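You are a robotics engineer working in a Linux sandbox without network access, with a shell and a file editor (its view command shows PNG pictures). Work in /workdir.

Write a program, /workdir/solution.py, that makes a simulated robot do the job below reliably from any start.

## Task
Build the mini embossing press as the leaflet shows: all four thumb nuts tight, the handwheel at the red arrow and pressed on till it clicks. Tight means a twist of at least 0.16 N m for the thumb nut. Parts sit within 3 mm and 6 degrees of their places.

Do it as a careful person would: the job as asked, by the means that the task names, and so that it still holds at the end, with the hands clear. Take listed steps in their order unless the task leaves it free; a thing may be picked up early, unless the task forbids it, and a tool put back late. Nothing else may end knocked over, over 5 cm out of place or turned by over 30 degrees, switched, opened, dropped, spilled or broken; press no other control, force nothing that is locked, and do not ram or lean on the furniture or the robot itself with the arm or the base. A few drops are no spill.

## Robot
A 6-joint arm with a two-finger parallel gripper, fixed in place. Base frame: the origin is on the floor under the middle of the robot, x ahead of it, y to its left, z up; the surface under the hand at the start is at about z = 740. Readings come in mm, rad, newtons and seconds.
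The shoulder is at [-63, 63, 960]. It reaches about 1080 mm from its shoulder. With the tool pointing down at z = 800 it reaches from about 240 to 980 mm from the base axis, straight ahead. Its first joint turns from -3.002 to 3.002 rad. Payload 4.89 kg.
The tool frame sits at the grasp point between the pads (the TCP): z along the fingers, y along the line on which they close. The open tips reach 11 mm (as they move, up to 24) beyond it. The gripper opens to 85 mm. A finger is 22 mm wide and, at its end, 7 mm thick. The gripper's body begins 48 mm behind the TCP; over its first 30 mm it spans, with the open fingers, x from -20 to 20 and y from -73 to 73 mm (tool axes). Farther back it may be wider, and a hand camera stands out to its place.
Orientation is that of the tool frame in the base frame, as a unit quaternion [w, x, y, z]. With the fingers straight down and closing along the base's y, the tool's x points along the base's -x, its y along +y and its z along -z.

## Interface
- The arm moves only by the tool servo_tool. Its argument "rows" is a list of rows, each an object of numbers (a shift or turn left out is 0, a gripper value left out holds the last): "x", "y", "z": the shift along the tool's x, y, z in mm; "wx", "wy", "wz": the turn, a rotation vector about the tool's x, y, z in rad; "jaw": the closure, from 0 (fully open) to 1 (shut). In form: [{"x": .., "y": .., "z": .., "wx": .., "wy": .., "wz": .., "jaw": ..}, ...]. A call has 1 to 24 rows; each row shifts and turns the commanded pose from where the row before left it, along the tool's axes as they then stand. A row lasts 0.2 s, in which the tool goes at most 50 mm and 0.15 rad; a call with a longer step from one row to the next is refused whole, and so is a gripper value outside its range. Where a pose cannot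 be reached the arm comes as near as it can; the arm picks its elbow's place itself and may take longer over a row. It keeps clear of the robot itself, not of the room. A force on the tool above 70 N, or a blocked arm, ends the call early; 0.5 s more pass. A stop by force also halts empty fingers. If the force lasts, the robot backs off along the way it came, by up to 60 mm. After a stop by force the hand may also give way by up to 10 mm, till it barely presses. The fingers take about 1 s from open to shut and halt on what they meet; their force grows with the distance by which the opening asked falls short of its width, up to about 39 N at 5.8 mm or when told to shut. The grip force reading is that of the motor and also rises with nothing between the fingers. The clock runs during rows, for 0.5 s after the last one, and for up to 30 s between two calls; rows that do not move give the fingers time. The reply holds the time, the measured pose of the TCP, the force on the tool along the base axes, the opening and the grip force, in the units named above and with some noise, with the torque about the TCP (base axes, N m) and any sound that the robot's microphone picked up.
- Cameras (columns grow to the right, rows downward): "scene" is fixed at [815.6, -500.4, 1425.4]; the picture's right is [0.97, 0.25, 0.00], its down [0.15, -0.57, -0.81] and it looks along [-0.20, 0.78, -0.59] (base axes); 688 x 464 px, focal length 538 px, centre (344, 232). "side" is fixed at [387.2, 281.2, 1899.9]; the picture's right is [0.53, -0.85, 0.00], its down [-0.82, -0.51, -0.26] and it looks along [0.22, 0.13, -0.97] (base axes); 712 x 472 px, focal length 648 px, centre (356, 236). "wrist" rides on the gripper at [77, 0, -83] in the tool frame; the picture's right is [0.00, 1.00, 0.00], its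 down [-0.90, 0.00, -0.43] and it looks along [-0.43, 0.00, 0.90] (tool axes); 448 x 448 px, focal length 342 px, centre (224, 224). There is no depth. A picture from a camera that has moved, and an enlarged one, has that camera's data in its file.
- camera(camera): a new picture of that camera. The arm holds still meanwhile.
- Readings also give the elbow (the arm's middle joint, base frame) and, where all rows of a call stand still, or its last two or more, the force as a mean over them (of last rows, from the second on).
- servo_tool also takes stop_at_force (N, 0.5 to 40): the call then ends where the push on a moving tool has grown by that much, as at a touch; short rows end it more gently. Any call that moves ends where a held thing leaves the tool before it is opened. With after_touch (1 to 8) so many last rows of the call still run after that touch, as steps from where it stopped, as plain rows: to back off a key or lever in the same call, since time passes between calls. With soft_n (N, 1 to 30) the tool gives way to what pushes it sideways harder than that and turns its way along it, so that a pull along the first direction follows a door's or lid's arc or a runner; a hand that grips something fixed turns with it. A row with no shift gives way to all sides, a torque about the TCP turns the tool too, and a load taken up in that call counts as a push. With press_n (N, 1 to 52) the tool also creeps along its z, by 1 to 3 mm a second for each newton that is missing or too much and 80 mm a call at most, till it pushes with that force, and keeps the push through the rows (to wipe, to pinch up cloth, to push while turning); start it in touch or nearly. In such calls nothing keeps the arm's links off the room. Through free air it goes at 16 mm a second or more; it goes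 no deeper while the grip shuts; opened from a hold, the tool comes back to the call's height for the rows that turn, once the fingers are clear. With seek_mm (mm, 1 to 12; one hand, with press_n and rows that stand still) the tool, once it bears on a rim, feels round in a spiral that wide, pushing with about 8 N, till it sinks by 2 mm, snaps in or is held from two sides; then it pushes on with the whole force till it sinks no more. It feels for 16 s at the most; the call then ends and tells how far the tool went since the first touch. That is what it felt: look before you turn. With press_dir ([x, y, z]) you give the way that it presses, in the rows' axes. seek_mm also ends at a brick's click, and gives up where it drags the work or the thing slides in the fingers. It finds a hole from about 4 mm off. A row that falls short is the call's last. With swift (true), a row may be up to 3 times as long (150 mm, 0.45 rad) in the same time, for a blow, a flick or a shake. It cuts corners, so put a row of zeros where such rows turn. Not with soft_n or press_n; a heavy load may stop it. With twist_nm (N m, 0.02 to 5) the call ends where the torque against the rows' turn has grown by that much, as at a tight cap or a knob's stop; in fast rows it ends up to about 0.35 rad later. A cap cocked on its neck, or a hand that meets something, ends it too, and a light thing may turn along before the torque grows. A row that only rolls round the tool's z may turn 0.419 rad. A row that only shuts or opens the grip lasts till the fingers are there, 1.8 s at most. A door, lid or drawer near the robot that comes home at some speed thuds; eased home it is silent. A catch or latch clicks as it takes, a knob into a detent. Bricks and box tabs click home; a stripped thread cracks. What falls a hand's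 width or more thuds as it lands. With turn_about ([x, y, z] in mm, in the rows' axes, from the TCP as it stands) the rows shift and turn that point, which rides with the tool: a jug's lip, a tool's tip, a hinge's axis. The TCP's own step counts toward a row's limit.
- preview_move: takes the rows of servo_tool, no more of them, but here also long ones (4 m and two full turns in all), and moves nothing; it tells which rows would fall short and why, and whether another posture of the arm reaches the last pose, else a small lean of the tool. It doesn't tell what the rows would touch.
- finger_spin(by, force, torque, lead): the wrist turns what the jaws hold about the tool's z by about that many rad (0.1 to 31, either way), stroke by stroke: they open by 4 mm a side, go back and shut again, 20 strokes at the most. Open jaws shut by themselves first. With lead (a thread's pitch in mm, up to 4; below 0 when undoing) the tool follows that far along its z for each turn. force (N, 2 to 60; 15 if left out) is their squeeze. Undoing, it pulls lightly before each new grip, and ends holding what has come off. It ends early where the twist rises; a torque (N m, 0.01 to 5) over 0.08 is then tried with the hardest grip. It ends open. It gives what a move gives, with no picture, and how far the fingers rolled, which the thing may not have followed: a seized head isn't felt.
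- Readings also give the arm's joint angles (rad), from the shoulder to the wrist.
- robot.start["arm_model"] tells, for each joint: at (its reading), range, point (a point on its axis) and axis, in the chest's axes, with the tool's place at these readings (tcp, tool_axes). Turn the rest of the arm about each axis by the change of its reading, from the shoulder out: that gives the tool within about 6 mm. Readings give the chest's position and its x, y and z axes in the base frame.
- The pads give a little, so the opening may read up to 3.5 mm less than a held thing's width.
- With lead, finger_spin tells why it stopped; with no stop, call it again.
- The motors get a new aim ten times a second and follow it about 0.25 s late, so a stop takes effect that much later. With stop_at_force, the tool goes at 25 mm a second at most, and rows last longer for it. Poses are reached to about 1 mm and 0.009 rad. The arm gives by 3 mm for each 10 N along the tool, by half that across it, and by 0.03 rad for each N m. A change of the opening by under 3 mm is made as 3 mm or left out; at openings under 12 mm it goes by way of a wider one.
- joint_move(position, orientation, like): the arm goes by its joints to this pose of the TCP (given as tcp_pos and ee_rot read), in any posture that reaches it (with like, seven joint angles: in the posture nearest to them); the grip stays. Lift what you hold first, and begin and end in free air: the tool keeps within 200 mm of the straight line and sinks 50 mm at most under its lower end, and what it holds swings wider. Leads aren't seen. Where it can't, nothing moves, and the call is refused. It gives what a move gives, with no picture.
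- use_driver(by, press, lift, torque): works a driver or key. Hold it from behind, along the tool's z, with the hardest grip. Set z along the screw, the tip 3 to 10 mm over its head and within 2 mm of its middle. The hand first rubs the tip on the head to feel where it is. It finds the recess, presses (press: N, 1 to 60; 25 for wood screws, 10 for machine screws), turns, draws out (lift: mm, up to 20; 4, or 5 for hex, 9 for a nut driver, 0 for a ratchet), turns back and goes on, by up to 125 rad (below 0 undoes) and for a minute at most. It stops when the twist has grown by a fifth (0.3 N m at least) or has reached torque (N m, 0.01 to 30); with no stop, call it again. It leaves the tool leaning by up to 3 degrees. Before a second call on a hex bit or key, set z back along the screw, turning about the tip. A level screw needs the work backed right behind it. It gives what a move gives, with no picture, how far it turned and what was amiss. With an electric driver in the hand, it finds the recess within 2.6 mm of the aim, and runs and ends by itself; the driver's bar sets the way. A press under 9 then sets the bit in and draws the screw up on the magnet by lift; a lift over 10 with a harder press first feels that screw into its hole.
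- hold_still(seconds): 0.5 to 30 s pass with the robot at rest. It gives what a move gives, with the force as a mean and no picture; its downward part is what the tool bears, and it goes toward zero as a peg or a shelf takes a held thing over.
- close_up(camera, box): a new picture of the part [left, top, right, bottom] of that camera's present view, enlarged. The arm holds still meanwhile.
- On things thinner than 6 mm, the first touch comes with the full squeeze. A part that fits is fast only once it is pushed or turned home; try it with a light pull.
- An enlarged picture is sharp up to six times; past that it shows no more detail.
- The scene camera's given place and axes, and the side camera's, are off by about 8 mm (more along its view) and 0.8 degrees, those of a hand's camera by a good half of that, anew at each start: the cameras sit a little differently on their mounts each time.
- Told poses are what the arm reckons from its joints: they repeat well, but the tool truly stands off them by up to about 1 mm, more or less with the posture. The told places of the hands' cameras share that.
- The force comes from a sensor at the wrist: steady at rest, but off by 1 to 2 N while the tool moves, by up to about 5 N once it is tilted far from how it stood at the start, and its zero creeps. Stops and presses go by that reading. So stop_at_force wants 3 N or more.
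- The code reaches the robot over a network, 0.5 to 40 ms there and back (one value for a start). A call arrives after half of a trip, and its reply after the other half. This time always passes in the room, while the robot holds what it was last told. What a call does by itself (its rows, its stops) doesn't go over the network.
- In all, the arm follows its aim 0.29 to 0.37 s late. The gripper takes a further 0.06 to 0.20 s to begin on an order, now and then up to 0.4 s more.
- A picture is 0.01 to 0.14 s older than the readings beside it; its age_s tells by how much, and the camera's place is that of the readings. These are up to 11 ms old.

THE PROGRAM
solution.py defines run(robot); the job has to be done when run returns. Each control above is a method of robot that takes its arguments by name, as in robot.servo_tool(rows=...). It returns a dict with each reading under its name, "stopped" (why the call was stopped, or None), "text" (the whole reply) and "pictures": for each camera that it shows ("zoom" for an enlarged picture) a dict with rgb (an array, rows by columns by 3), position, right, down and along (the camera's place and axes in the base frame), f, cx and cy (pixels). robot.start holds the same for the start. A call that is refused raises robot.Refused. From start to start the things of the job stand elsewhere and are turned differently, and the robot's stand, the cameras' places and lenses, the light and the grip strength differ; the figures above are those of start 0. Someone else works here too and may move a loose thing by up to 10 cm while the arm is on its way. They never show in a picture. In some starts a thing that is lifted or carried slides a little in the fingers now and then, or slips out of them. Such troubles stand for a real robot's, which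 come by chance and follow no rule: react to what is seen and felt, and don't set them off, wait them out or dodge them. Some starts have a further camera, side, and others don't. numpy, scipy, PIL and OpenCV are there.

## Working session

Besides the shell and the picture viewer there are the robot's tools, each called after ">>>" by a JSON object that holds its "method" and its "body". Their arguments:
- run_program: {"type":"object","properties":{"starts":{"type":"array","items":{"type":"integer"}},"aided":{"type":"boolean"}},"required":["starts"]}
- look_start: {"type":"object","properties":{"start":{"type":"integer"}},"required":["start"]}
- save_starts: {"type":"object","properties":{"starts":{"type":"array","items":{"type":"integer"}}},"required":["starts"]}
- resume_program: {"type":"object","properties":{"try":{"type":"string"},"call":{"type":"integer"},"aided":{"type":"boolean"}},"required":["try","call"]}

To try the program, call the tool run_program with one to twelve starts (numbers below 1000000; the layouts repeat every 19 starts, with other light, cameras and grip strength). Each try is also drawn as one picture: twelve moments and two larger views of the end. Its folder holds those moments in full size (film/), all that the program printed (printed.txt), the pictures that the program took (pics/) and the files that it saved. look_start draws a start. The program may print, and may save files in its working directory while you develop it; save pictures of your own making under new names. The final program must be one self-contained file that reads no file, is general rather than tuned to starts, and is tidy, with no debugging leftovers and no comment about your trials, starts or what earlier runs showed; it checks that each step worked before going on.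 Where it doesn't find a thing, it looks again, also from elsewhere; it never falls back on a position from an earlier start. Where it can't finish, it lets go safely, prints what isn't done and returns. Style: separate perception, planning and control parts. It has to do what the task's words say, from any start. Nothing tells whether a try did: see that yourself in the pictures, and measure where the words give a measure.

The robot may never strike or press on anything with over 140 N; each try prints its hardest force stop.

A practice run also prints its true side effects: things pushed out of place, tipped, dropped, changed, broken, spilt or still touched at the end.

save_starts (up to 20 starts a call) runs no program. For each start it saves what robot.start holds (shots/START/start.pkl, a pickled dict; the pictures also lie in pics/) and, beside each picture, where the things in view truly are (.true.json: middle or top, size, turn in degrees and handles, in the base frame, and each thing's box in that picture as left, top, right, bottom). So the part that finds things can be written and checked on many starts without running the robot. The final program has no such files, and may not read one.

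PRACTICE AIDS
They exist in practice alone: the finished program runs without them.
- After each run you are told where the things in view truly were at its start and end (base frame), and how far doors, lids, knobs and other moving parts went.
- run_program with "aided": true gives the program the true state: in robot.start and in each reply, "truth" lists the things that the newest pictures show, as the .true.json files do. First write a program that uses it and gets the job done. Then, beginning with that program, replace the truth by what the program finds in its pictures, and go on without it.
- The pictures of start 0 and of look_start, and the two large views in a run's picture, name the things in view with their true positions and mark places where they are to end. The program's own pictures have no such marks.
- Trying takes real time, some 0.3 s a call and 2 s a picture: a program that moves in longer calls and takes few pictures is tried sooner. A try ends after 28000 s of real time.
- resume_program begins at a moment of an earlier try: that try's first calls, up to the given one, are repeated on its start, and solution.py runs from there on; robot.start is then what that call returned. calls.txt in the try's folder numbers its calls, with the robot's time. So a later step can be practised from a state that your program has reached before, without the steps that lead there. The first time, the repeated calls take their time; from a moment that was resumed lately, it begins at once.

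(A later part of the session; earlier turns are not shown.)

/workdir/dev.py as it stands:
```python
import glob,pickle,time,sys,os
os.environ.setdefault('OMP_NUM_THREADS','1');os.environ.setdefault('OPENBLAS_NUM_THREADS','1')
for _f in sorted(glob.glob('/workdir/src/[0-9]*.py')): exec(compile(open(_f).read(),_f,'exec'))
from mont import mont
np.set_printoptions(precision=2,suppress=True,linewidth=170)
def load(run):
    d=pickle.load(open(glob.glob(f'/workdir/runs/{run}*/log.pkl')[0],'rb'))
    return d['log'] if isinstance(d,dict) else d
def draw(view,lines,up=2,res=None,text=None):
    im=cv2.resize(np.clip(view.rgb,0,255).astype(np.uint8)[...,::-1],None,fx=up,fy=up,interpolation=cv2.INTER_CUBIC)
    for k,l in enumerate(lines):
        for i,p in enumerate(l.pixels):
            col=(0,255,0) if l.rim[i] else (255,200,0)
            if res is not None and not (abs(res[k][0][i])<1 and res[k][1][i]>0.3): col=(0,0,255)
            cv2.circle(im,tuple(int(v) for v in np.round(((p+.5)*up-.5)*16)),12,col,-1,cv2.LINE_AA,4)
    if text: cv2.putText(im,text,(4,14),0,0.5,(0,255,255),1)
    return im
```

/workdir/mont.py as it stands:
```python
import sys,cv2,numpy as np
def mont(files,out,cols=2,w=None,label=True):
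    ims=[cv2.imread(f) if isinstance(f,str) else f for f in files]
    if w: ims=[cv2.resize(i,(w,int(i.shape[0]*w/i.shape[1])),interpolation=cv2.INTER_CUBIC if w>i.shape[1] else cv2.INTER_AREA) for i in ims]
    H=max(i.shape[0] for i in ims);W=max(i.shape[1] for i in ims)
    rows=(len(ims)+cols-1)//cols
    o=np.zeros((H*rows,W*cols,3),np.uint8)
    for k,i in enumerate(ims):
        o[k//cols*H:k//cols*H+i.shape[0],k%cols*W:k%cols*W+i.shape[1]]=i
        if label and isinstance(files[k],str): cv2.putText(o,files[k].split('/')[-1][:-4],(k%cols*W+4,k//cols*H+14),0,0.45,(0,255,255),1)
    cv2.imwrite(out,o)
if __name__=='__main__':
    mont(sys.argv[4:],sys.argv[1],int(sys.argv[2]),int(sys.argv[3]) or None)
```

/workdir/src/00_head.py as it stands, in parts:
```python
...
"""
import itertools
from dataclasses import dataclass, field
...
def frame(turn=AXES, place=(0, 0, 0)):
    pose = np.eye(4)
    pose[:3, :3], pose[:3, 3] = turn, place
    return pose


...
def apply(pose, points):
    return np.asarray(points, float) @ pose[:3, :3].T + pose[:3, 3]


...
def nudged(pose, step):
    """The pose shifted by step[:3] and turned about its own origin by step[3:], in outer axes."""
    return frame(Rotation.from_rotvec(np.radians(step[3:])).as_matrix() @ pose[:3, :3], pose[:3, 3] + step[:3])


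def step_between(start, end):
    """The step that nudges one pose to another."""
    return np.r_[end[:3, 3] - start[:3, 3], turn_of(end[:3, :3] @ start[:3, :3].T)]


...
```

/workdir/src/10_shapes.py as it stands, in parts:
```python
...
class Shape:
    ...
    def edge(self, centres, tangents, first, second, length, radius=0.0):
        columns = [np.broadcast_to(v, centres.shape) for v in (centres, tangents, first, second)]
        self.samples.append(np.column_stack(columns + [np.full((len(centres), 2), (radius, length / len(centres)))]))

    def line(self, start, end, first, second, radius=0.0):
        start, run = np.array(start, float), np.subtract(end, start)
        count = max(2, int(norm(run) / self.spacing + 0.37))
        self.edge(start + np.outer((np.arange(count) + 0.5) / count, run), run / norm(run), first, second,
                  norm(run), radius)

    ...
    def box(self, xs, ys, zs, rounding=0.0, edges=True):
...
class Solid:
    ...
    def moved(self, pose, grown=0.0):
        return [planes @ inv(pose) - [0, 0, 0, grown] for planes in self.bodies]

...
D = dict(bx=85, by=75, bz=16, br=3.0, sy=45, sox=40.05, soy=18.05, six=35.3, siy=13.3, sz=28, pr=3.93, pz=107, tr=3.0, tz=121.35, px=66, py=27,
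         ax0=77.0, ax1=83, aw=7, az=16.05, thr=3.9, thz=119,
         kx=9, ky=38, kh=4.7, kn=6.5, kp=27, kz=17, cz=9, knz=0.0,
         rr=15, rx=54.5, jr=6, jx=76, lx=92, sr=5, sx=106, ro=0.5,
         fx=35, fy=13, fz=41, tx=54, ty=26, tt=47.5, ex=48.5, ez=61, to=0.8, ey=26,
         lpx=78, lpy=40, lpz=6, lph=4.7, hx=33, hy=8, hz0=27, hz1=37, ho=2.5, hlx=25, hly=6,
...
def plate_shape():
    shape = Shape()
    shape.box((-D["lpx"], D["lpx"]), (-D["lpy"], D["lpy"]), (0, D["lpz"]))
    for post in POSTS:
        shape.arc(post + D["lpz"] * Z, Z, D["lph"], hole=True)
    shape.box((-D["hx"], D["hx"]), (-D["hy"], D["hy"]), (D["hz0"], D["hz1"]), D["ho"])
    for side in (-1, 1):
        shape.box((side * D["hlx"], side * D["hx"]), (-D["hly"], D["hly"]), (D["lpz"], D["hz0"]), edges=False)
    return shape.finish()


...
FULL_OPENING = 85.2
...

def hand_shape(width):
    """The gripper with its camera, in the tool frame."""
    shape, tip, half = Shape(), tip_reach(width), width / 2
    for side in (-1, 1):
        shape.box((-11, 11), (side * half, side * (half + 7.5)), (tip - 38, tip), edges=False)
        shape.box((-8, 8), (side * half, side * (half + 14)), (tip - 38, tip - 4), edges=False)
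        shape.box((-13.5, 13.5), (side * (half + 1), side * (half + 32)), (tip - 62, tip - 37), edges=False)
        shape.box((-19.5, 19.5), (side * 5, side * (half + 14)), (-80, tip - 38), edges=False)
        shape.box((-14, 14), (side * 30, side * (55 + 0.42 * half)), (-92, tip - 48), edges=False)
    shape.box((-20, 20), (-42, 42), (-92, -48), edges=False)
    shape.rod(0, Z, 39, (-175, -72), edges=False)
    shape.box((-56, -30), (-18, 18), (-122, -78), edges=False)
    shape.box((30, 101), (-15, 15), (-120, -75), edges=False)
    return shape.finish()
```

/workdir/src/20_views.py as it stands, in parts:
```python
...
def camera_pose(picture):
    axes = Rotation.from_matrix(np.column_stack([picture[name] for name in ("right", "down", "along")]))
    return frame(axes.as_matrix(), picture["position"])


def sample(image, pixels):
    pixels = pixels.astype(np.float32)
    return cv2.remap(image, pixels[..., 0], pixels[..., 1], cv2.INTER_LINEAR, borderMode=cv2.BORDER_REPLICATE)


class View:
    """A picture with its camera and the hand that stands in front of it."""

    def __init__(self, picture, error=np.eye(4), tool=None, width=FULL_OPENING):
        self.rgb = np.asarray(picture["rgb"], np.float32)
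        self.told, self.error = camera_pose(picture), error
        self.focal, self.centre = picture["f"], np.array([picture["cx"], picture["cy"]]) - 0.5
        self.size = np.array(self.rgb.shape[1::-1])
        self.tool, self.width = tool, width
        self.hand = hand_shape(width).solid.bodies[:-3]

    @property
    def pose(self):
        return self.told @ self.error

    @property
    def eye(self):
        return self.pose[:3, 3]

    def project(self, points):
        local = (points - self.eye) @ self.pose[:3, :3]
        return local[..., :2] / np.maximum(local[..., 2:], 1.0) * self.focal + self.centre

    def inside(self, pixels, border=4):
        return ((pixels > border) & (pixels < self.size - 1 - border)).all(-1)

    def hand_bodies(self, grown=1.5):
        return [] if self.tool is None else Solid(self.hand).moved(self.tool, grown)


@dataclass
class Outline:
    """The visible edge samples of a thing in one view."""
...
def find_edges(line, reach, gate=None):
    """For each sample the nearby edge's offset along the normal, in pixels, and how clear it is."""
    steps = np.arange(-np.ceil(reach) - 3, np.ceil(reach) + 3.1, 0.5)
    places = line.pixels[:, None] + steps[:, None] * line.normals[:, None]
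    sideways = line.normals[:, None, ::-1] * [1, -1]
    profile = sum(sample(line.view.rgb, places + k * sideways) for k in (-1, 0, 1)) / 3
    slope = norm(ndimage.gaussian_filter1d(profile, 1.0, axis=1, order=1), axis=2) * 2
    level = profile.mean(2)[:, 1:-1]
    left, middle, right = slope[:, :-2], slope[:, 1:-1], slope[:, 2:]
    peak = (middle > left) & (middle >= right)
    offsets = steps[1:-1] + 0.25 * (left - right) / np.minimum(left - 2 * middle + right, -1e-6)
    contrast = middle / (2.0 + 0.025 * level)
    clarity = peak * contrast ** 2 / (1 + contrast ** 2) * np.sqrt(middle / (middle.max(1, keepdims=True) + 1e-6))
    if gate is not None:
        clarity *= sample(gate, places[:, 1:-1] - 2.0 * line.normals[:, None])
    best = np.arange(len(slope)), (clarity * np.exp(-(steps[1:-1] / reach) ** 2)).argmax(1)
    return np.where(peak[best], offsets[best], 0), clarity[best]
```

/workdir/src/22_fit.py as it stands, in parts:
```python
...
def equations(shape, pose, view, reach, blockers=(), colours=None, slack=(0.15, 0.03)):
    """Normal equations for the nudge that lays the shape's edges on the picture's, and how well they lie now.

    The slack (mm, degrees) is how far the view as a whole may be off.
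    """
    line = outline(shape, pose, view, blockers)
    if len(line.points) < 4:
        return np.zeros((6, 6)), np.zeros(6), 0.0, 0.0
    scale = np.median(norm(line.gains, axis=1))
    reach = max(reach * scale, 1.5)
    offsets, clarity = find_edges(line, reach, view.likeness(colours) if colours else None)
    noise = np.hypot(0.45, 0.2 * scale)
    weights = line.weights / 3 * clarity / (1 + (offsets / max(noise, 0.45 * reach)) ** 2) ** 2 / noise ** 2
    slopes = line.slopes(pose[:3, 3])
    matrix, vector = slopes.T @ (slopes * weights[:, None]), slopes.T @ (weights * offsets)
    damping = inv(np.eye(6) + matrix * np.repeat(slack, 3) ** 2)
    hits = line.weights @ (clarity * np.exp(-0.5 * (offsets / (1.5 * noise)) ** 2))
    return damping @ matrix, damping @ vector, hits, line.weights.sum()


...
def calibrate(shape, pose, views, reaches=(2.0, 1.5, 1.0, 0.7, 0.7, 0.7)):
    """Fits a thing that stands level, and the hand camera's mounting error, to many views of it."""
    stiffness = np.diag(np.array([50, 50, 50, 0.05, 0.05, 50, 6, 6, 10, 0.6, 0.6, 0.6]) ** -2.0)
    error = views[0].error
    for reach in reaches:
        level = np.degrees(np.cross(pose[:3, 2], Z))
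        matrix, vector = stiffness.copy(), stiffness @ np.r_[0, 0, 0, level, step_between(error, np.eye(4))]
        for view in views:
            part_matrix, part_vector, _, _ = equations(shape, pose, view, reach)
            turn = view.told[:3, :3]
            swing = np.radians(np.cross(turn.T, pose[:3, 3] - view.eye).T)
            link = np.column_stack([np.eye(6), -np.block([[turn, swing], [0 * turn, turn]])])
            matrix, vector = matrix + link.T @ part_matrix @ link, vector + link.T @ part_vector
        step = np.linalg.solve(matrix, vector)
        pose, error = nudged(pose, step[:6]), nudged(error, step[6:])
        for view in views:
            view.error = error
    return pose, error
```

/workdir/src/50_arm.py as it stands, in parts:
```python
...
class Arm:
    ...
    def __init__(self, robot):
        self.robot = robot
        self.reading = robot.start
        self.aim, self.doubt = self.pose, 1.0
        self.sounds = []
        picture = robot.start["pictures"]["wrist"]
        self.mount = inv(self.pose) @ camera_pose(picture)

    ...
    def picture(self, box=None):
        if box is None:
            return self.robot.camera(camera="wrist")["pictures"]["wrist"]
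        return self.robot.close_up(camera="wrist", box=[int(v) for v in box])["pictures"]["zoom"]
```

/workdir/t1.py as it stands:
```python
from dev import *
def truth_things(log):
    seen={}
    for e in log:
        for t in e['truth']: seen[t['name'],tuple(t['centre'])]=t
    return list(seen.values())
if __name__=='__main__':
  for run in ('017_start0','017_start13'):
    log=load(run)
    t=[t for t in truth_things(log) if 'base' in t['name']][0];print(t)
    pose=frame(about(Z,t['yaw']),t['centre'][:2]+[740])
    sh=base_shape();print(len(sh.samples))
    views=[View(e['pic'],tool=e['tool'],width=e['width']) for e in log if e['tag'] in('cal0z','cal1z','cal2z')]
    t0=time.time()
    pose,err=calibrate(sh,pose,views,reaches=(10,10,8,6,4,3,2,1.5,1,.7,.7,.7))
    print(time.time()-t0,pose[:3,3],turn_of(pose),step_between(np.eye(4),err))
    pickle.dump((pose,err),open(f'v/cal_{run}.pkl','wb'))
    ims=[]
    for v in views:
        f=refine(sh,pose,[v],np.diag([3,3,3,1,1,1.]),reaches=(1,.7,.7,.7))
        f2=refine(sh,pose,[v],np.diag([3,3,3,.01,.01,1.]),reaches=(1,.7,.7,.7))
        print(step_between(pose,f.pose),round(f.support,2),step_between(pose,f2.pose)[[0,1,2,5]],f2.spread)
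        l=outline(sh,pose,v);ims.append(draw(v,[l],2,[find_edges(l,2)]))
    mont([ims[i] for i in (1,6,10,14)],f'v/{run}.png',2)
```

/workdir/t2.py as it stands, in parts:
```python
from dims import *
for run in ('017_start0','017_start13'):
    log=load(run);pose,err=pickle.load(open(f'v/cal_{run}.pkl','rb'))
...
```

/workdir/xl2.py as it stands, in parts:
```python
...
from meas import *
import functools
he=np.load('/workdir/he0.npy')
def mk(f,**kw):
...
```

View /workdir/v/a.png

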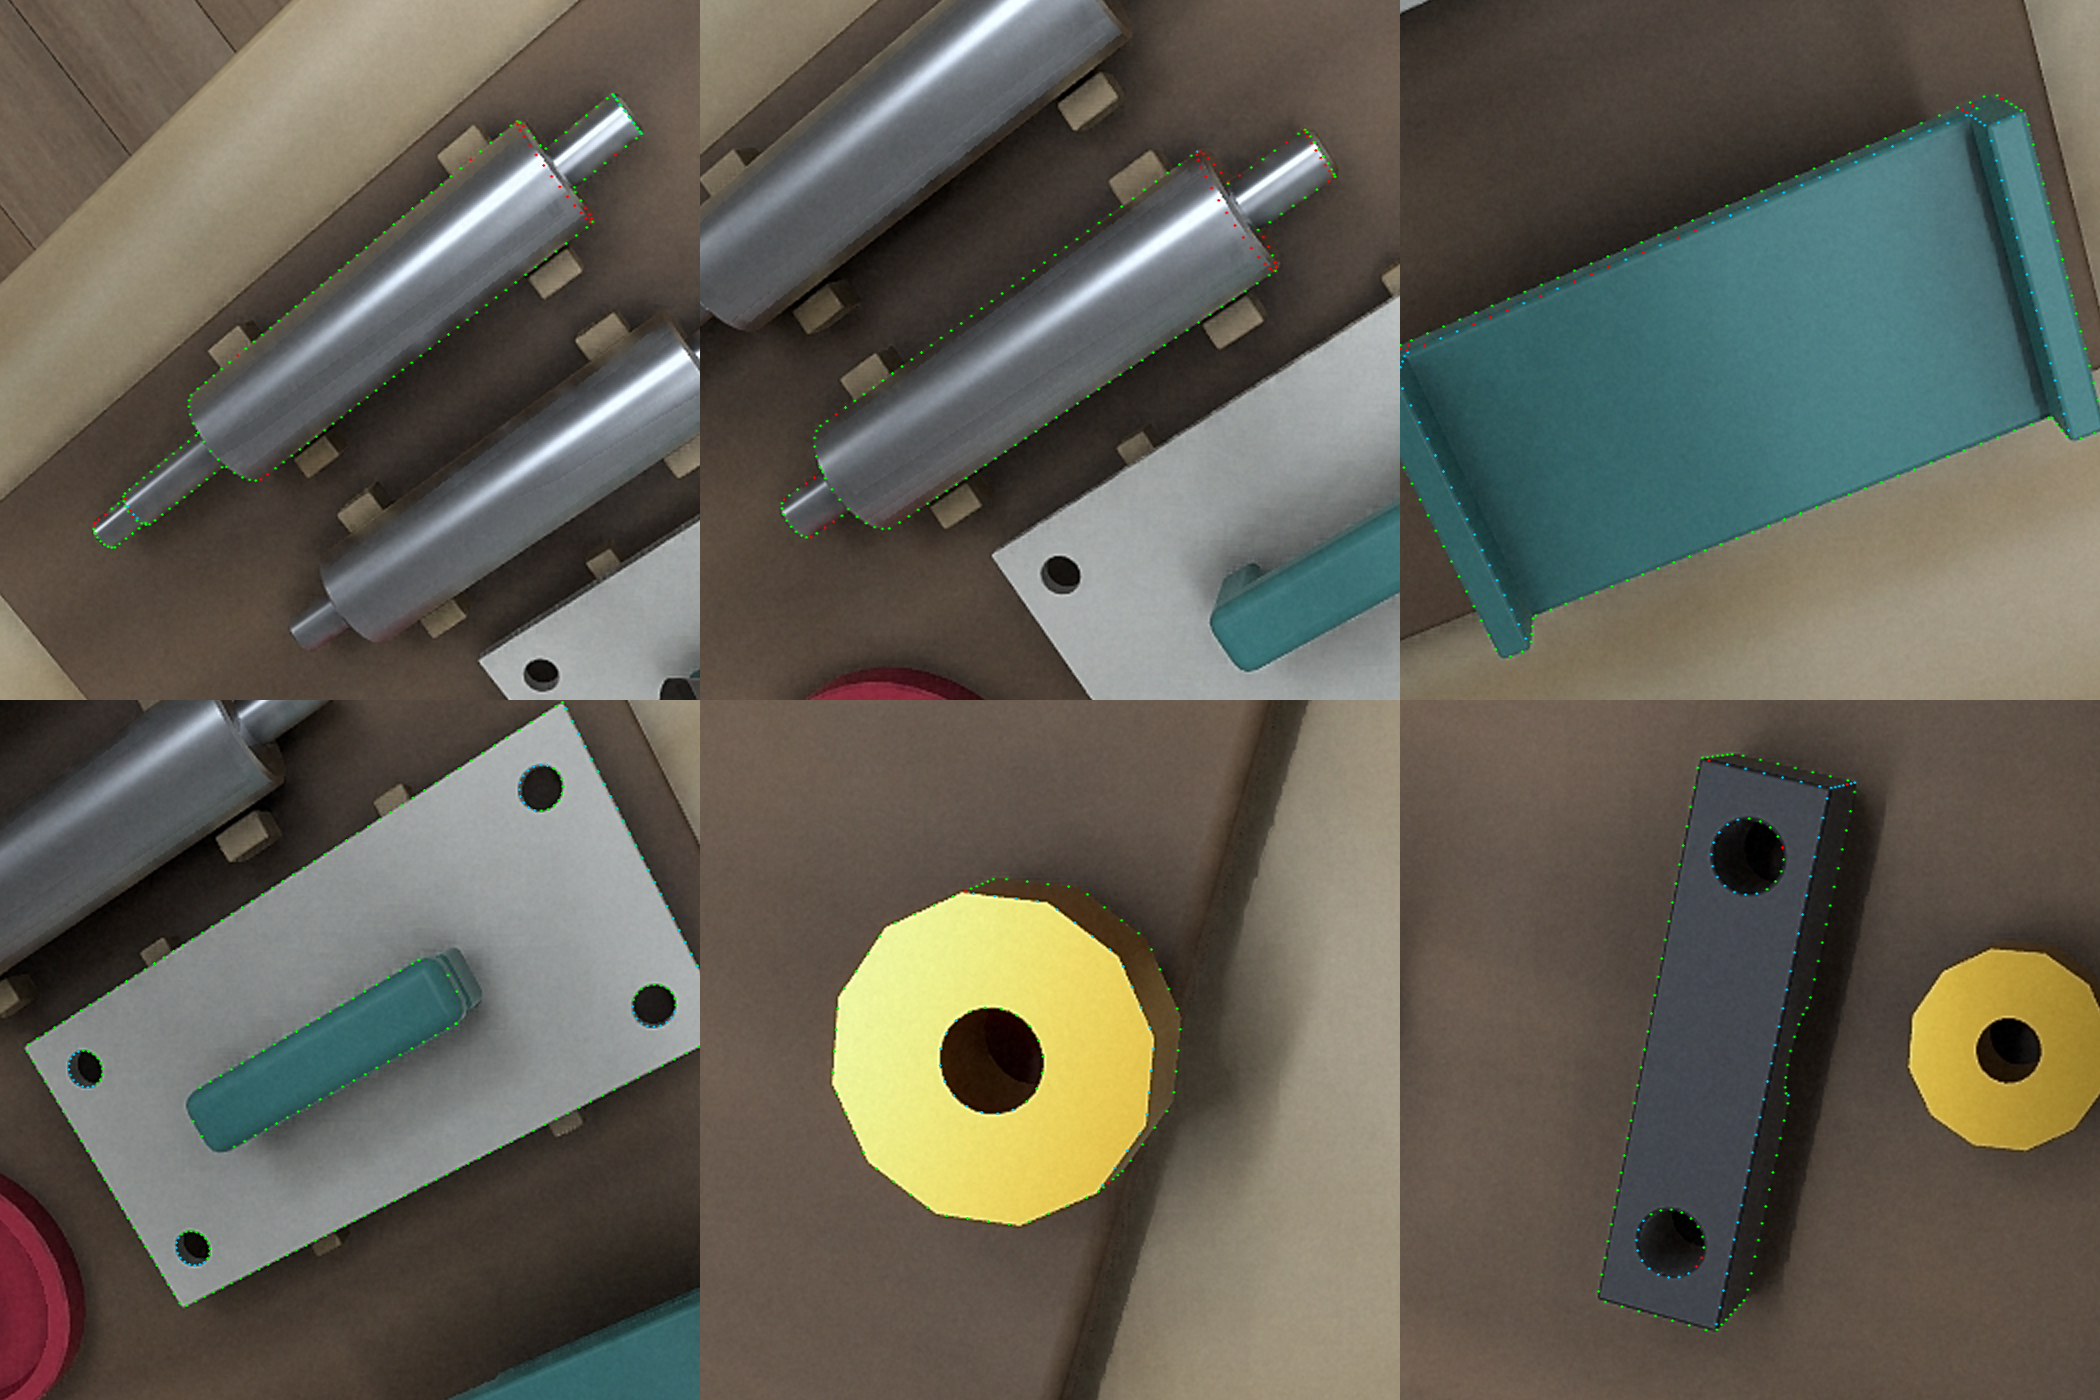

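```bash
cd /workdir && python - <<'E'
s=open('src/10_shapes.py').read()
a=s.index('         kx=9');b=s.index('         wr=40')
s=s[:a]+'''         kx=8.87, ky=37.85, kh=4.77, kn=6.6, kp=27, kz=16.95, cz=9, knz=0.0,
         rr=15, rx=55, jr=5.8, jx=75.6, lx=91.6, sr=4.7, sx=105.6, ro=0.6,
         fx=35, fy=13, fz=41, tx=54, ty=25.95, tt=48, ex=48, ez=61, to=0.8, ey=25.95,
         lpx=78, lpy=40, lpz=6, lph=4.75, hx=33.5, hy=7.8, hz0=28, hz1=37.3, ho=3, hlx=25, hly=6,
         nr=13.5, nz0=-3.8, nz1=7.5, nc=8, nh=4.28, ncz=-7.5,
'''+s[b:]
s=s.replace('''    shape.box((-D["lpx"], D["lpx"]), (-D["lpy"], D["lpy"]), (0, D["lpz"]))
''','''    shape.box((-D["lpx"], D["lpx"]), (-D["lpy"], D["lpy"]), (0, D["lpz"]))
    shape.samples = [edge for edge in shape.samples if edge[:, 2].min() > 5]
''')
open('src/10_shapes.py','w').write(s)
E
cat > t4.py <<'E'
from dev import *
def chroma(rgb):
    L=np.log(cv2.GaussianBlur(rgb.astype(np.float32),(0,0),1.0)+4)
    return np.stack([L[...,0]-L[...,1],L[...,1]-L[...,2],L[...,1]],-1)
tiles=[]
def tile(cs,name):
    c=np.concatenate([x.reshape(-1,3) for x in cs])
    m=(c[:,2]>4.3)&(c[:,1]>0.15)&(c[:,1]<.6)&(c[:,0]>0.03)&(c[:,0]<.33)
    w=np.median(c[m],0);print(name,w)
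    H,_,_=np.histogram2d(c[:,1],c[:,0],bins=(300,375),range=((-.6,1.8),(-1.2,1.8)))
    S=np.stack([np.histogram2d(c[:,1],c[:,0],bins=(300,375),range=((-.6,1.8),(-1.2,1.8)),weights=np.exp(v))[0] for v in (c[:,2]-c[:,1],c[:,2],c[:,2]+c[:,0])],-1)
    S=S/(S.max(-1,keepdims=True)+1e-9)*np.clip(np.log1p(H)/5,0,1)[...,None]*255
    im=S[::-1].astype(np.uint8).copy()
    for k in np.arange(-1,1.9,.5):
        x=int((k+1.2)*125);cv2.line(im,(x,0),(x,300),(60,60,60));y=300-int((k+.6)*125);cv2.line(im,(0,y),(375,y),(60,60,60))
    cv2.putText(im,name,(4,14),0,.5,(0,255,255));tiles.append(im)
for run in ('017_start0','017_start13'):
    log=load(run);tile([chroma(e['pic']['rgb']) for e in log if e['tag'] in('part','survey')],run)
for i in range(19):
    s=pickle.load(open(f'shots/{i}/start.pkl','rb'))
    if i<9: tile([chroma(s['pictures']['scene']['rgb'])],f'sc{i}');tile([chroma(s['pictures']['wrist']['rgb'])],f'wr{i}')
mont(tiles,'v/a.png',5)
E
python t4.py
```

```text
017_start0 [0.17 0.25 4.89]
017_start13 [0.09 0.17 4.97]
sc0 [0.15 0.25 5.04]
wr0 [0.17 0.26 4.9 ]
sc1 [0.14 0.25 4.92]
wr1 [0.16 0.23 4.72]
sc2 [0.16 0.33 4.94]
wr2 [0.15 0.3  4.85]
sc3 [0.1  0.2  4.93]
wr3 [0.11 0.18 4.77]
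sc4 [0.14 0.28 4.79]
wr4 [0.18 0.27 5.02]
sc5 [0.1  0.25 5.  ]
wr5 [0.11 0.23 4.99]
sc6 [0.13 0.26 4.87]
wr6 [0.16 0.29 5.08]
sc7 [0.09 0.25 5.08]
wr7 [0.15 0.25 4.96]
sc8 [0.12 0.25 5.09]
wr8 [0.15 0.23 4.98]
```

View /workdir/v/a.png

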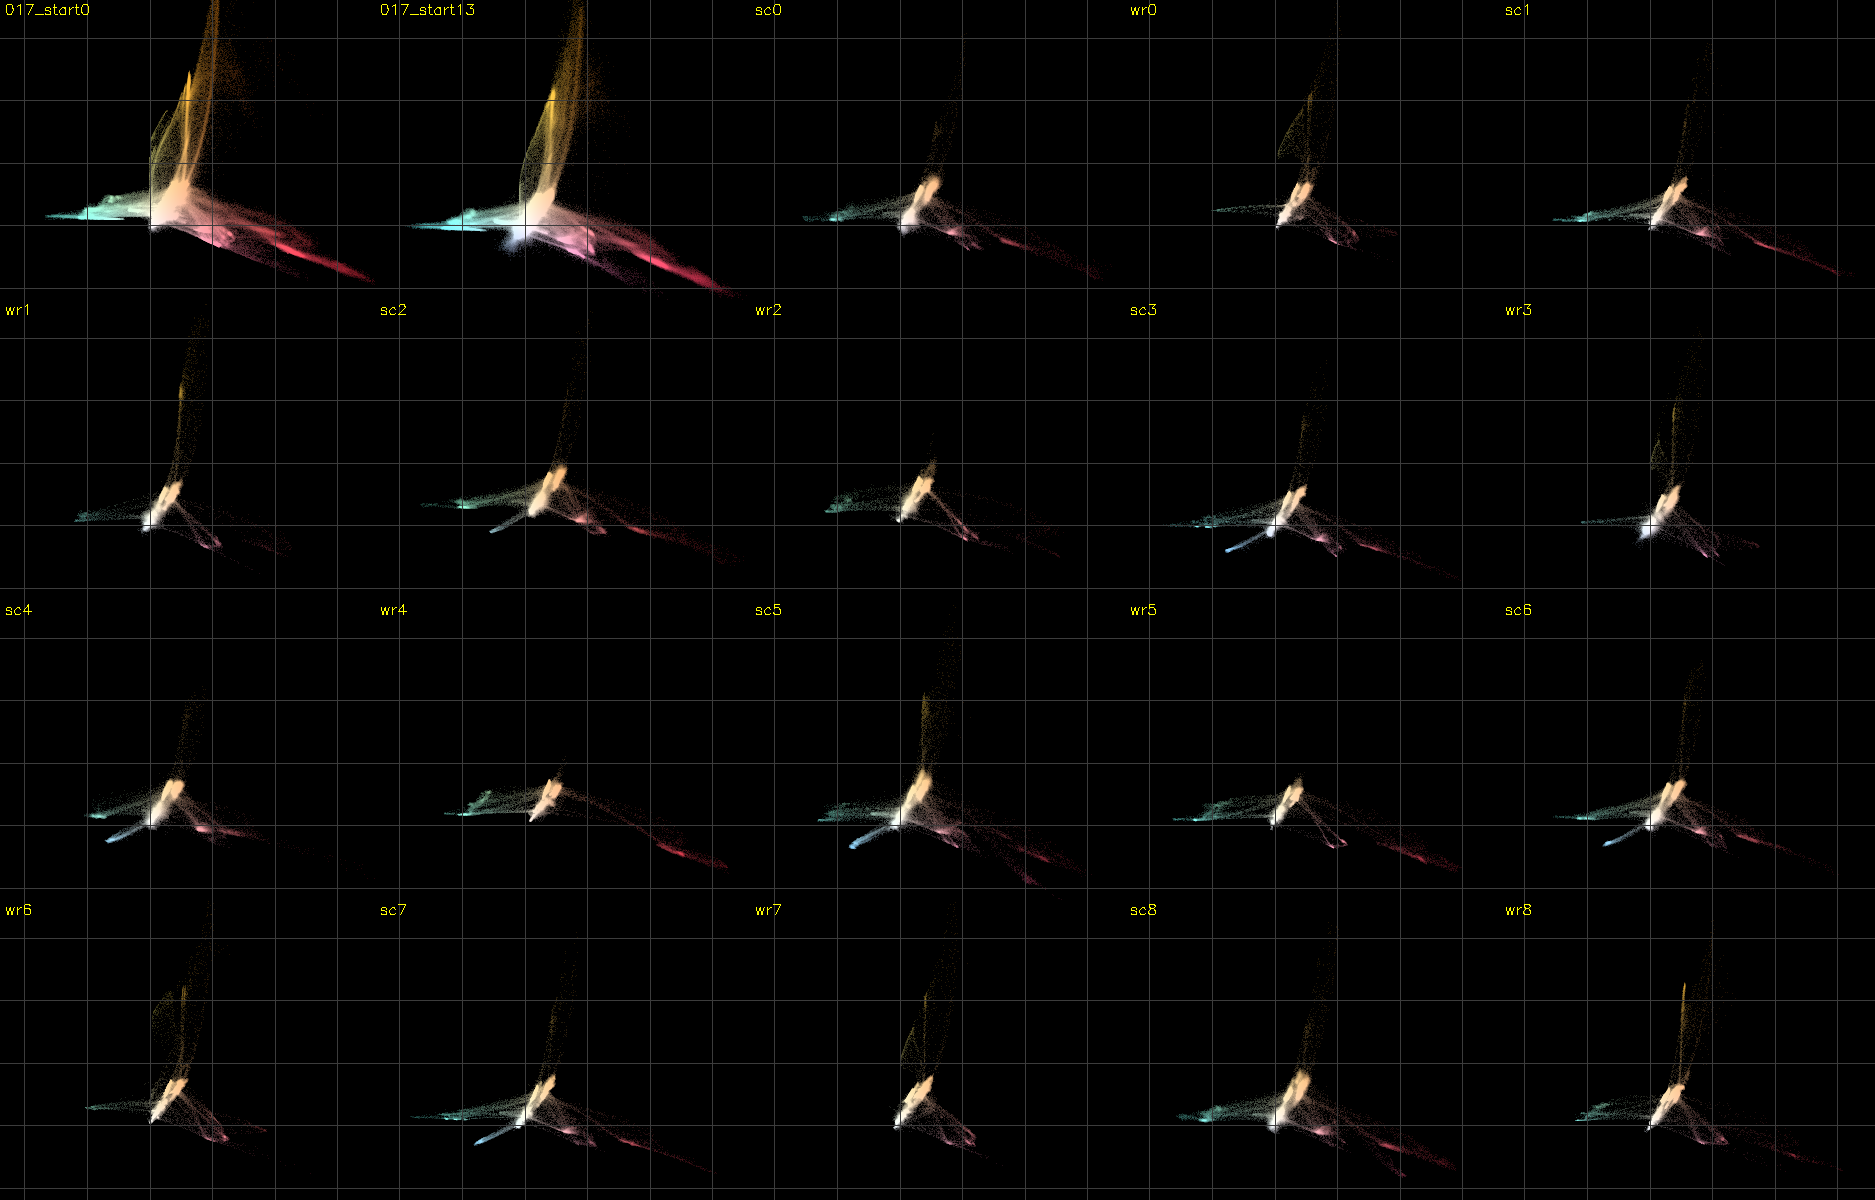

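```bash
cd /workdir && cat > t5.py <<'E'
from dims import *
def chroma(rgb):
    L=np.log(cv2.GaussianBlur(rgb.astype(np.float32),(0,0),1.0)+4)
    return np.stack([L[...,0]-L[...,1],L[...,1]-L[...,2],L[...,1]],-1)
G=pickle.load(open('v/G.pkl','rb'))
P={'foot bearing':[(0,15,17),(0,-15,17),(9,20,0),(-9,20,0),(0,0,10.5)],'double bearing':[(0,15,17),(9,20,0),(-9,20,0),(0,0,10.5)],'bearing cap':[(0,10,9)],'long drive roller':[(0,0,15),(0,10,11),(0,-10,11),(0,14,5),(0,-14,5)],'handle plate':[(50,0,6),(0,0,37)],'feed table':[(0,0,48)],'thumb nut':[(9,0,7.5),(22,0,-7.5),(-22,0,-7.5)]}
for k,pts in P.items():
    for g in G[k][::max(1,len(G[k])//2)]:
        for v in g[1]:
            c=chroma(v.rgb);print(k,*[sample(c,v.project(apply(g[0],[p]))[None])[0,0] for p in pts])
for run in ('017_start0','017_start13'):
    log=load(run)
    for e in [e for e in log if e['tag'] in('survey','cal0','cal2')][::2]:
        c=chroma(e['pic']['rgb']).reshape(-1,3)
        m=(c[:,2]>4.3)&(c[:,1]>0.12)&(c[:,1]<.6)&(c[:,0]>0.03)&(c[:,0]<.33);top=np.percentile(c[m,2],70);w=m&(c[:,2]>top-.25);d=(c[:,2]<top-.5)&(c[:,0]>.12)&(c[:,0]<.35)&(c[:,1]>.1)
        print(e['tag'],'wood',*np.percentile(c[w],[10,50,90],axis=0),'mat',*np.percentile(c[d],[10,50,90],axis=0))
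E
python t5.py
```

```text
foot bearing [ 0.02 -0.01  4.32] [ 0.02 -0.01  4.29] [0.11 0.08 3.88] [ 0.02 -0.01  4.34] [0.04 0.04 4.2 ]
foot bearing [ 0.02 -0.01  4.61] [ 0.02 -0.01  4.63] [ 0.02 -0.01  4.61] [0.19 0.08 3.6 ] [0.05 0.03 4.67]
foot bearing [-0.08 -0.1   4.44] [-0.06 -0.1   4.46] [ 0.01 -0.04  3.83] [-0.08 -0.1   4.43] [-0.04 -0.05  4.37]
foot bearing [-0.07 -0.09  4.64] [-0.08 -0.09  4.62] [ 0.03 -0.01  4.14] [-0.06 -0.1   4.64] [-0.04 -0.06  4.61]
double bearing [ 0.57 -0.16  4.31] [0.54 0.01 3.71] [ 0.56 -0.15  4.32] [0.04 0.04 4.14]
double bearing [ 0.47 -0.13  4.67] [ 0.47 -0.13  4.67] [ 0.59 -0.05  3.77] [0.05 0.03 4.63]
double bearing [ 0.46 -0.25  4.73] [0.33 0.01 4.64] [ 0.45 -0.25  4.69] [ 0.15 -0.12  4.53]
double bearing [ 0.45 -0.25  4.79] [ 0.45 -0.02  4.21] [-0.02 -0.05  3.04] [-0.04 -0.05  4.64]
bearing cap [0.04 0.   3.89]
bearing cap [0.03 0.01 4.29]
bearing cap [-0.04 -0.08  3.85]
bearing cap [-0.04 -0.1   4.22]
bearing cap [-0.05 -0.1   4.01]
bearing cap [-0.05 -0.08  4.33]
long drive roller [0.01 0.01 5.55] [0.04 0.04 4.55] [0.06 0.06 4.24] [0.13 0.1  4.14] [0.17 0.24 4.3 ]
long drive roller [0.03 0.02 4.94] [0.05 0.06 4.55] [0.11 0.13 4.31] [0.12 0.11 4.04] [0.18 0.21 4.21]
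long drive roller [-0.05 -0.03  5.5 ] [-0.05 -0.05  4.65] [-0.03  0.02  4.37] [0.02 0.   4.32] [0.08 0.14 4.45]
long drive roller [-0.04 -0.06  4.8 ] [-0.03 -0.03  4.63] [0.01 0.03 4.41] [0.07 0.07 3.95] [0.1  0.15 4.44]
handle plate [0.06 0.09 5.03] [-0.32  0.05  4.84]
handle plate [0.05 0.09 4.83] [-0.51  0.06  4.6 ]
handle plate [-0.02 -0.    5.23] [-0.41 -0.04  5.06]
handle plate [-0.04  0.01  4.9 ] [-0.64 -0.02  4.67]
feed table [-0.52  0.06  4.71]
feed table [-0.56  0.06  4.61]
feed table [-0.64 -0.03  4.8 ]
feed table [-0.66 -0.02  4.85]
thumb nut [0.32 1.18 4.34] [0.26 0.3  4.1 ] [0.25 0.28 4.08]
thumb nut [0.27 1.07 5.08] [0.18 0.23 4.59] [0.24 0.24 4.31]
thumb nut [0.31 1.21 4.35] [0.24 0.26 4.08] [0.24 0.27 4.09]
thumb nut [0.06 0.66 5.5 ] [0.23 0.22 4.43] [0.23 0.23 4.4 ]
thumb nut [0.22 1.04 4.46] [0.09 0.18 4.7 ] [0.15 0.17 4.09]
thumb nut [0.13 0.82 5.34] [0.07 0.15 4.9 ] [0.13 0.13 4.47]
survey wood [0.14 0.21 4.89] [0.15 0.25 5.07] [0.18 0.3  5.2 ] mat [0.14 0.18 3.78] [0.24 0.27 4.39] [0.26 0.31 4.51]
survey wood [0.14 0.21 4.82] [0.16 0.25 4.99] [0.2  0.3  5.26] mat [0.14 0.15 3.66] [0.24 0.26 4.31] [0.26 0.3  4.47]
survey wood [0.14 0.21 4.6 ] [0.2  0.25 4.75] [0.24 0.29 5.19] mat [0.13 0.14 3.39] [0.21 0.22 4.02] [0.27 0.31 4.25]
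survey wood [0.14 0.22 4.94] [0.15 0.25 5.04] [0.17 0.3  5.14] mat [0.13 0.13 3.26] [0.22 0.23 4.27] [0.25 0.27 4.51]
survey wood [0.14 0.22 4.85] [0.15 0.26 5.03] [0.17 0.3  5.14] mat [0.13 0.14 3.45] [0.19 0.24 4.39] [0.25 0.31 4.51]
cal0 wood [0.13 0.21 4.89] [0.15 0.25 5.01] [0.17 0.29 5.14] mat [0.13 0.14 3.51] [0.23 0.24 4.28] [0.26 0.3  4.49]
cal0 wood [0.14 0.23 5.  ] [0.15 0.26 5.12] [0.18 0.3  5.21] mat [0.13 0.13 3.28] [0.15 0.19 3.78] [0.24 0.27 4.51]
cal0 wood [0.13 0.21 4.91] [0.15 0.24 5.04] [0.17 0.29 5.14] mat [0.13 0.14 3.43] [0.23 0.25 4.25] [0.26 0.3  4.49]
cal2 wood [0.14 0.21 5.06] [0.15 0.24 5.18] [0.17 0.29 5.27] mat [0.13 0.14 3.43] [0.2  0.22 4.13] [0.25 0.32 4.62]
cal2 wood [0.13 0.21 4.98] [0.15 0.24 5.12] [0.17 0.28 5.19] mat [0.13 0.16 3.64] [0.23 0.25 4.14] [0.26 0.29 4.55]
cal2 wood [0.14 0.22 4.94] [0.15 0.25 5.06] [0.17 0.3  5.19] mat [0.13 0.13 3.09] [0.18 0.21 3.82] [0.25 0.27 4.48]
survey wood [0.05 0.13 4.9 ] [0.07 0.16 5.19] [0.12 0.2  5.33] mat [0.15 0.17 4.36] [0.18 0.21 4.47] [0.2  0.25 4.57]
survey wood [0.04 0.13 4.9 ] [0.07 0.16 5.2 ] [0.1  0.2  5.33] mat [0.14 0.15 4.17] [0.16 0.19 4.42] [0.2  0.22 4.55]
survey wood [0.06 0.14 4.58] [0.13 0.17 4.73] [0.17 0.21 5.2 ] mat [0.14 0.14 3.93] [0.19 0.23 4.15] [0.22 0.28 4.26]
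survey wood [0.05 0.13 5.15] [0.07 0.16 5.25] [0.09 0.19 5.32] mat [0.13 0.13 4.2 ] [0.15 0.16 4.58] [0.17 0.19 4.71]
survey wood [0.06 0.14 4.91] [0.07 0.17 5.09] [0.09 0.21 5.23] mat [0.12 0.11 4.17] [0.14 0.14 4.51] [0.16 0.21 4.6 ]
cal0 wood [0.05 0.13 5.07] [0.07 0.16 5.17] [0.09 0.19 5.26] mat [0.13 0.13 4.12] [0.15 0.17 4.53] [0.18 0.23 4.66]
cal0 wood [0.06 0.14 5.01] [0.07 0.17 5.13] [0.09 0.2  5.23] mat [0.14 0.15 4.05] [0.16 0.17 4.51] [0.19 0.25 4.62]
cal0 wood [0.05 0.13 5.1 ] [0.07 0.15 5.2 ] [0.09 0.19 5.29] mat [0.13 0.13 4.23] [0.15 0.17 4.58] [0.18 0.22 4.69]
cal2 wood [0.05 0.13 5.1 ] [0.07 0.16 5.2 ] [0.09 0.2  5.31] mat [0.13 0.14 3.9 ] [0.15 0.17 4.44] [0.2  0.28 4.69]
cal2 wood [0.06 0.13 4.96] [0.07 0.16 5.08] [0.09 0.2  5.16] mat [0.13 0.14 4.03] [0.15 0.16 4.41] [0.17 0.21 4.57]
cal2 wood [0.05 0.14 5.  ] [0.07 0.16 5.13] [0.09 0.2  5.24] mat [0.14 0.15 4.23] [0.16 0.17 4.54] [0.17 0.2  4.63]
```

```bash
cd /workdir && python - <<'E'
s=open('src/20_views.py').read()
a=s.index('class View:');b=s.index('@dataclass\nclass Outline')
s=s[:a]+'''def rising(values, low, high):
    return np.clip((values - low) / (high - low), 0, 1)


def log_colours(rgb):
    """Redness, yellowness and brightness as logarithms, so that exposure only shifts the last."""
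    red, green, blue = np.moveaxis(np.log(cv2.GaussianBlur(np.asarray(rgb, np.float32), (0, 0), 0.7) + 4), -1, 0)
    return red - green, green - blue, green


def colour_cast(pictures):
    """How far the camera's rendering of the pale wooden table is off its colour in white light."""
    red, yellow, light = np.concatenate([np.reshape(log_colours(p["rgb"]), (3, -1)) for p in pictures], axis=1)
    wood = (abs(red - 0.14) < 0.16) & (abs(yellow - 0.26) < 0.17) & (yellow - red > 0.05)
    if wood.sum() < 500:
        return np.zeros(2)
    wood &= light >= np.median(light[wood])
    return np.array([np.median(red[wood]) - 0.15, np.median(yellow[wood]) - 0.25])


@dataclass
class Calibration:
    """What is known about one camera beyond its told data."""
    error: np.ndarray = field(default_factory=frame)
    cast: tuple = (0.0, 0.0)


class View:
    """A picture with its camera and the hand that stands in front of it."""

    def __init__(self, picture, calibration, tool=None, width=FULL_OPENING):
        self.rgb = np.asarray(picture["rgb"], np.float32)
        self.told, self.calibration = camera_pose(picture), calibration
        self.focal, self.centre = picture["f"], np.array([picture["cx"], picture["cy"]]) - 0.5
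        self.size = np.array(self.rgb.shape[1::-1])
        self.tool, self.width = tool, width
        self.known = {}

    @property
    def pose(self):
        return self.told @ self.calibration.error

    @property
    def eye(self):
        return self.pose[:3, 3]

    def project(self, points):
        pose = self.pose
        local = (points - pose[:3, 3]) @ pose[:3, :3]
        return local[..., :2] / np.maximum(local[..., 2:], 1.0) * self.focal + self.centre

    def scale(self, point):
        """Pixels to the millimetre at that point."""
        return self.focal / max((point - self.eye) @ self.pose[:3, 2], 1.0)

    def inside(self, pixels, border=4):
        return ((pixels > border) & (pixels < self.size - 1 - border)).all(-1)

    def silhouette(self, shape, pose, grown=0, bodies=slice(None)):
        mask = np.zeros(self.rgb.shape[:2], np.uint8)
        for corners in shape.corners[bodies]:
            pixels = np.clip(self.project(apply(pose, corners)), -9000, 9000)
            cv2.fillConvexPoly(mask, cv2.convexHull(np.round(pixels).astype(np.int32)), 1)
        return cv2.dilate(mask, np.ones((2 * int(grown) + 1,) * 2, np.uint8))

    @functools.cached_property
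    def fingers(self):
        return hand_shape(round(self.width, 1))

    @functools.cached_property
    def clear(self):
        """1 where the hand does not block the view."""
        if self.tool is None:
            return np.ones(self.rgb.shape[:2], np.float32)
        return 1 - self.silhouette(self.fingers, self.tool, 4, slice(0, -3)).astype(np.float32)

    def hand_bodies(self):
        return [] if self.tool is None else self.fingers.solid.moved(self.tool, 0.8)[:-3]

    def likeness(self, *colours):
        """For each pixel, from 0 to 1, how like one of the named colours it is."""
        if colours not in self.known:
            red, yellow, light = log_colours(self.rgb)
            red, yellow = red - np.float32(self.calibration.cast[0]), yellow - np.float32(self.calibration.cast[1])
            rosy = rising(red - yellow, 0.15, 0.35)
            plain = rising(red, -0.2, -0.1) * (1 - rosy)
            warm = plain * rising(yellow, 0.12, 0.19) * rising(yellow, 0.55, 0.42)
            brown = rising(red - 0.4 * yellow, 0.08, 0.11)
            ground = (light + 0.65 * brown)[warm > 0.9]
            light = light - (np.median(ground) if len(ground) > 200 else np.percentile(light, 70))
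            brown = rising(brown + rising(light, -0.2, -0.6), 0.9, 1.5)
            neutral = plain * rising(yellow, 0.2, 0.12)
            table = dict(wood=warm * (1 - brown), mat=warm * brown, neutral=neutral, rosy=rosy,
                         cream=neutral * rising(light, -0.45, -0.25), dark=neutral * rising(light, -0.15, -0.35),
                         pink=rosy * rising(red, 0.9, 0.7), red=rosy * rising(red, 0.6, 0.8),
                         teal=rising(red, -0.08, -0.2), brass=rising(yellow, 0.4, 0.55))
            self.known[colours] = np.minimum(sum(table[name] for name in colours), 1).astype(np.float32)
        return self.known[colours]


'''+s[b:]
s=s.replace("clarity *= sample(gate, places[:, 1:-1] - 2.0 * line.normals[:, None])","clarity *= 0.25 + 0.75 * sample(gate, places[:, 1:-1] - 2.5 * line.normals[:, None])")
s=s.replace('''def sample(image, pixels):
    pixels = pixels.astype(np.float32)
    return cv2.remap(image, pixels[..., 0], pixels[..., 1], cv2.INTER_LINEAR, borderMode=cv2.BORDER_REPLICATE)
''','''def sample(image, pixels, border=cv2.BORDER_REPLICATE):
    return cv2.remap(image, pixels.astype(np.float32), None, cv2.INTER_LINEAR, borderMode=border)
''')
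open('src/20_views.py','w').write(s)
s=open('src/00_head.py').read()
s=s.replace('import itertools','import functools\nimport itertools')
open('src/00_head.py','w').write(s)
s=open('src/10_shapes.py').read()
s=s.replace('def hand_shape','@functools.lru_cache(maxsize=64)\ndef hand_shape')
open('src/10_shapes.py','w').write(s)
s=open('src/22_fit.py').read()
s=s.replace('view.likeness(colours)','view.likeness(*colours)')
s=s.replace('''    error = views[0].error
''','''    calibration = views[0].calibration
''').replace('step_between(error, np.eye(4))','step_between(calibration.error, frame())').replace('''        pose, error = nudged(pose, step[:6]), nudged(error, step[6:])
        for view in views:
            view.error = error
    return pose, error''','''        pose, calibration.error = nudged(pose, step[:6]), nudged(calibration.error, step[6:])
    return pose''')
open('src/22_fit.py','w').write(s)
E
cat > t6.py <<'E'
from dev import *
COL=dict(wood=(140,190,230),mat=(40,70,110),cream=(255,255,255),dark=(90,90,90),pink=(200,130,255),red=(30,30,220),teal=(160,160,0),brass=(0,220,255))
def classes(v):
    im=sum(v.likeness(k)[...,None]*np.array(c) for k,c in COL.items())
    if v.tool is not None: im=im*(0.6+0.4*v.clear[...,None])+(1-v.clear[...,None])*np.array([0,60,0])
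    return np.clip(im,0,255).astype(np.uint8)
if __name__=='__main__':
  ims=[]
  for run in ('017_start0','017_start13'):
    log=load(run);_,err=pickle.load(open(f'v/cal_{run}.pkl','rb'))
    cal=Calibration(err,colour_cast([e['pic'] for e in log if e['tag']=='survey']));print(cal.cast)
    for i in (2,5,6,7,8): e=log[i];ims.append(classes(View(e['pic'],cal,e['tool'],e['width'])))
  mont(ims,'v/a.png',5,400)
  ims=[]
  for i in range(19):
    s=pickle.load(open(f'shots/{i}/start.pkl','rb'));p=s['pictures']['scene'];cal=Calibration(cast=colour_cast([p]));print(cal.cast,colour_cast([s['pictures']['wrist']]))
    ims.append(classes(View(p,cal)))
  mont(ims,'v/b.png',4,480)
E
python t6.py
```

```text
[-0.   -0.01]
[-0.09 -0.1 ]
[-0.01 -0.01] [-0. -0.]
[-0.02 -0.01] [-0.05 -0.02]
[-0.06 -0.08] [-0.02  0.05]
[-0.07 -0.06] [-0.08 -0.09]
[-0.03  0.01] [0.01 0.01]
[-0.07 -0.01] [-0.06 -0.02]
[-0.03  0.  ] [-0.01  0.03]
[-0.08 -0.01] [-0.06 -0.01]
[-0.05 -0.02] [-0.03 -0.03]
[-0.09 -0.1 ] [-0.04 -0.07]
[-0.03 -0.02] [-0.04  0.01]
[0.01 0.04] [-0. -0.]
[-0.07 -0.02] [-0.02  0.  ]
[-0.06 -0.06] [-0.08 -0.1 ]
[-0.02  0.01] [-0.05  0.01]
[ 0.   -0.02] [0.02 0.03]
[0.01 0.02] [-0.04 -0.03]
[-0.06 -0.02] [-0.04 -0.04]
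[-0.05 -0.04] [-0.04 -0.05]
```

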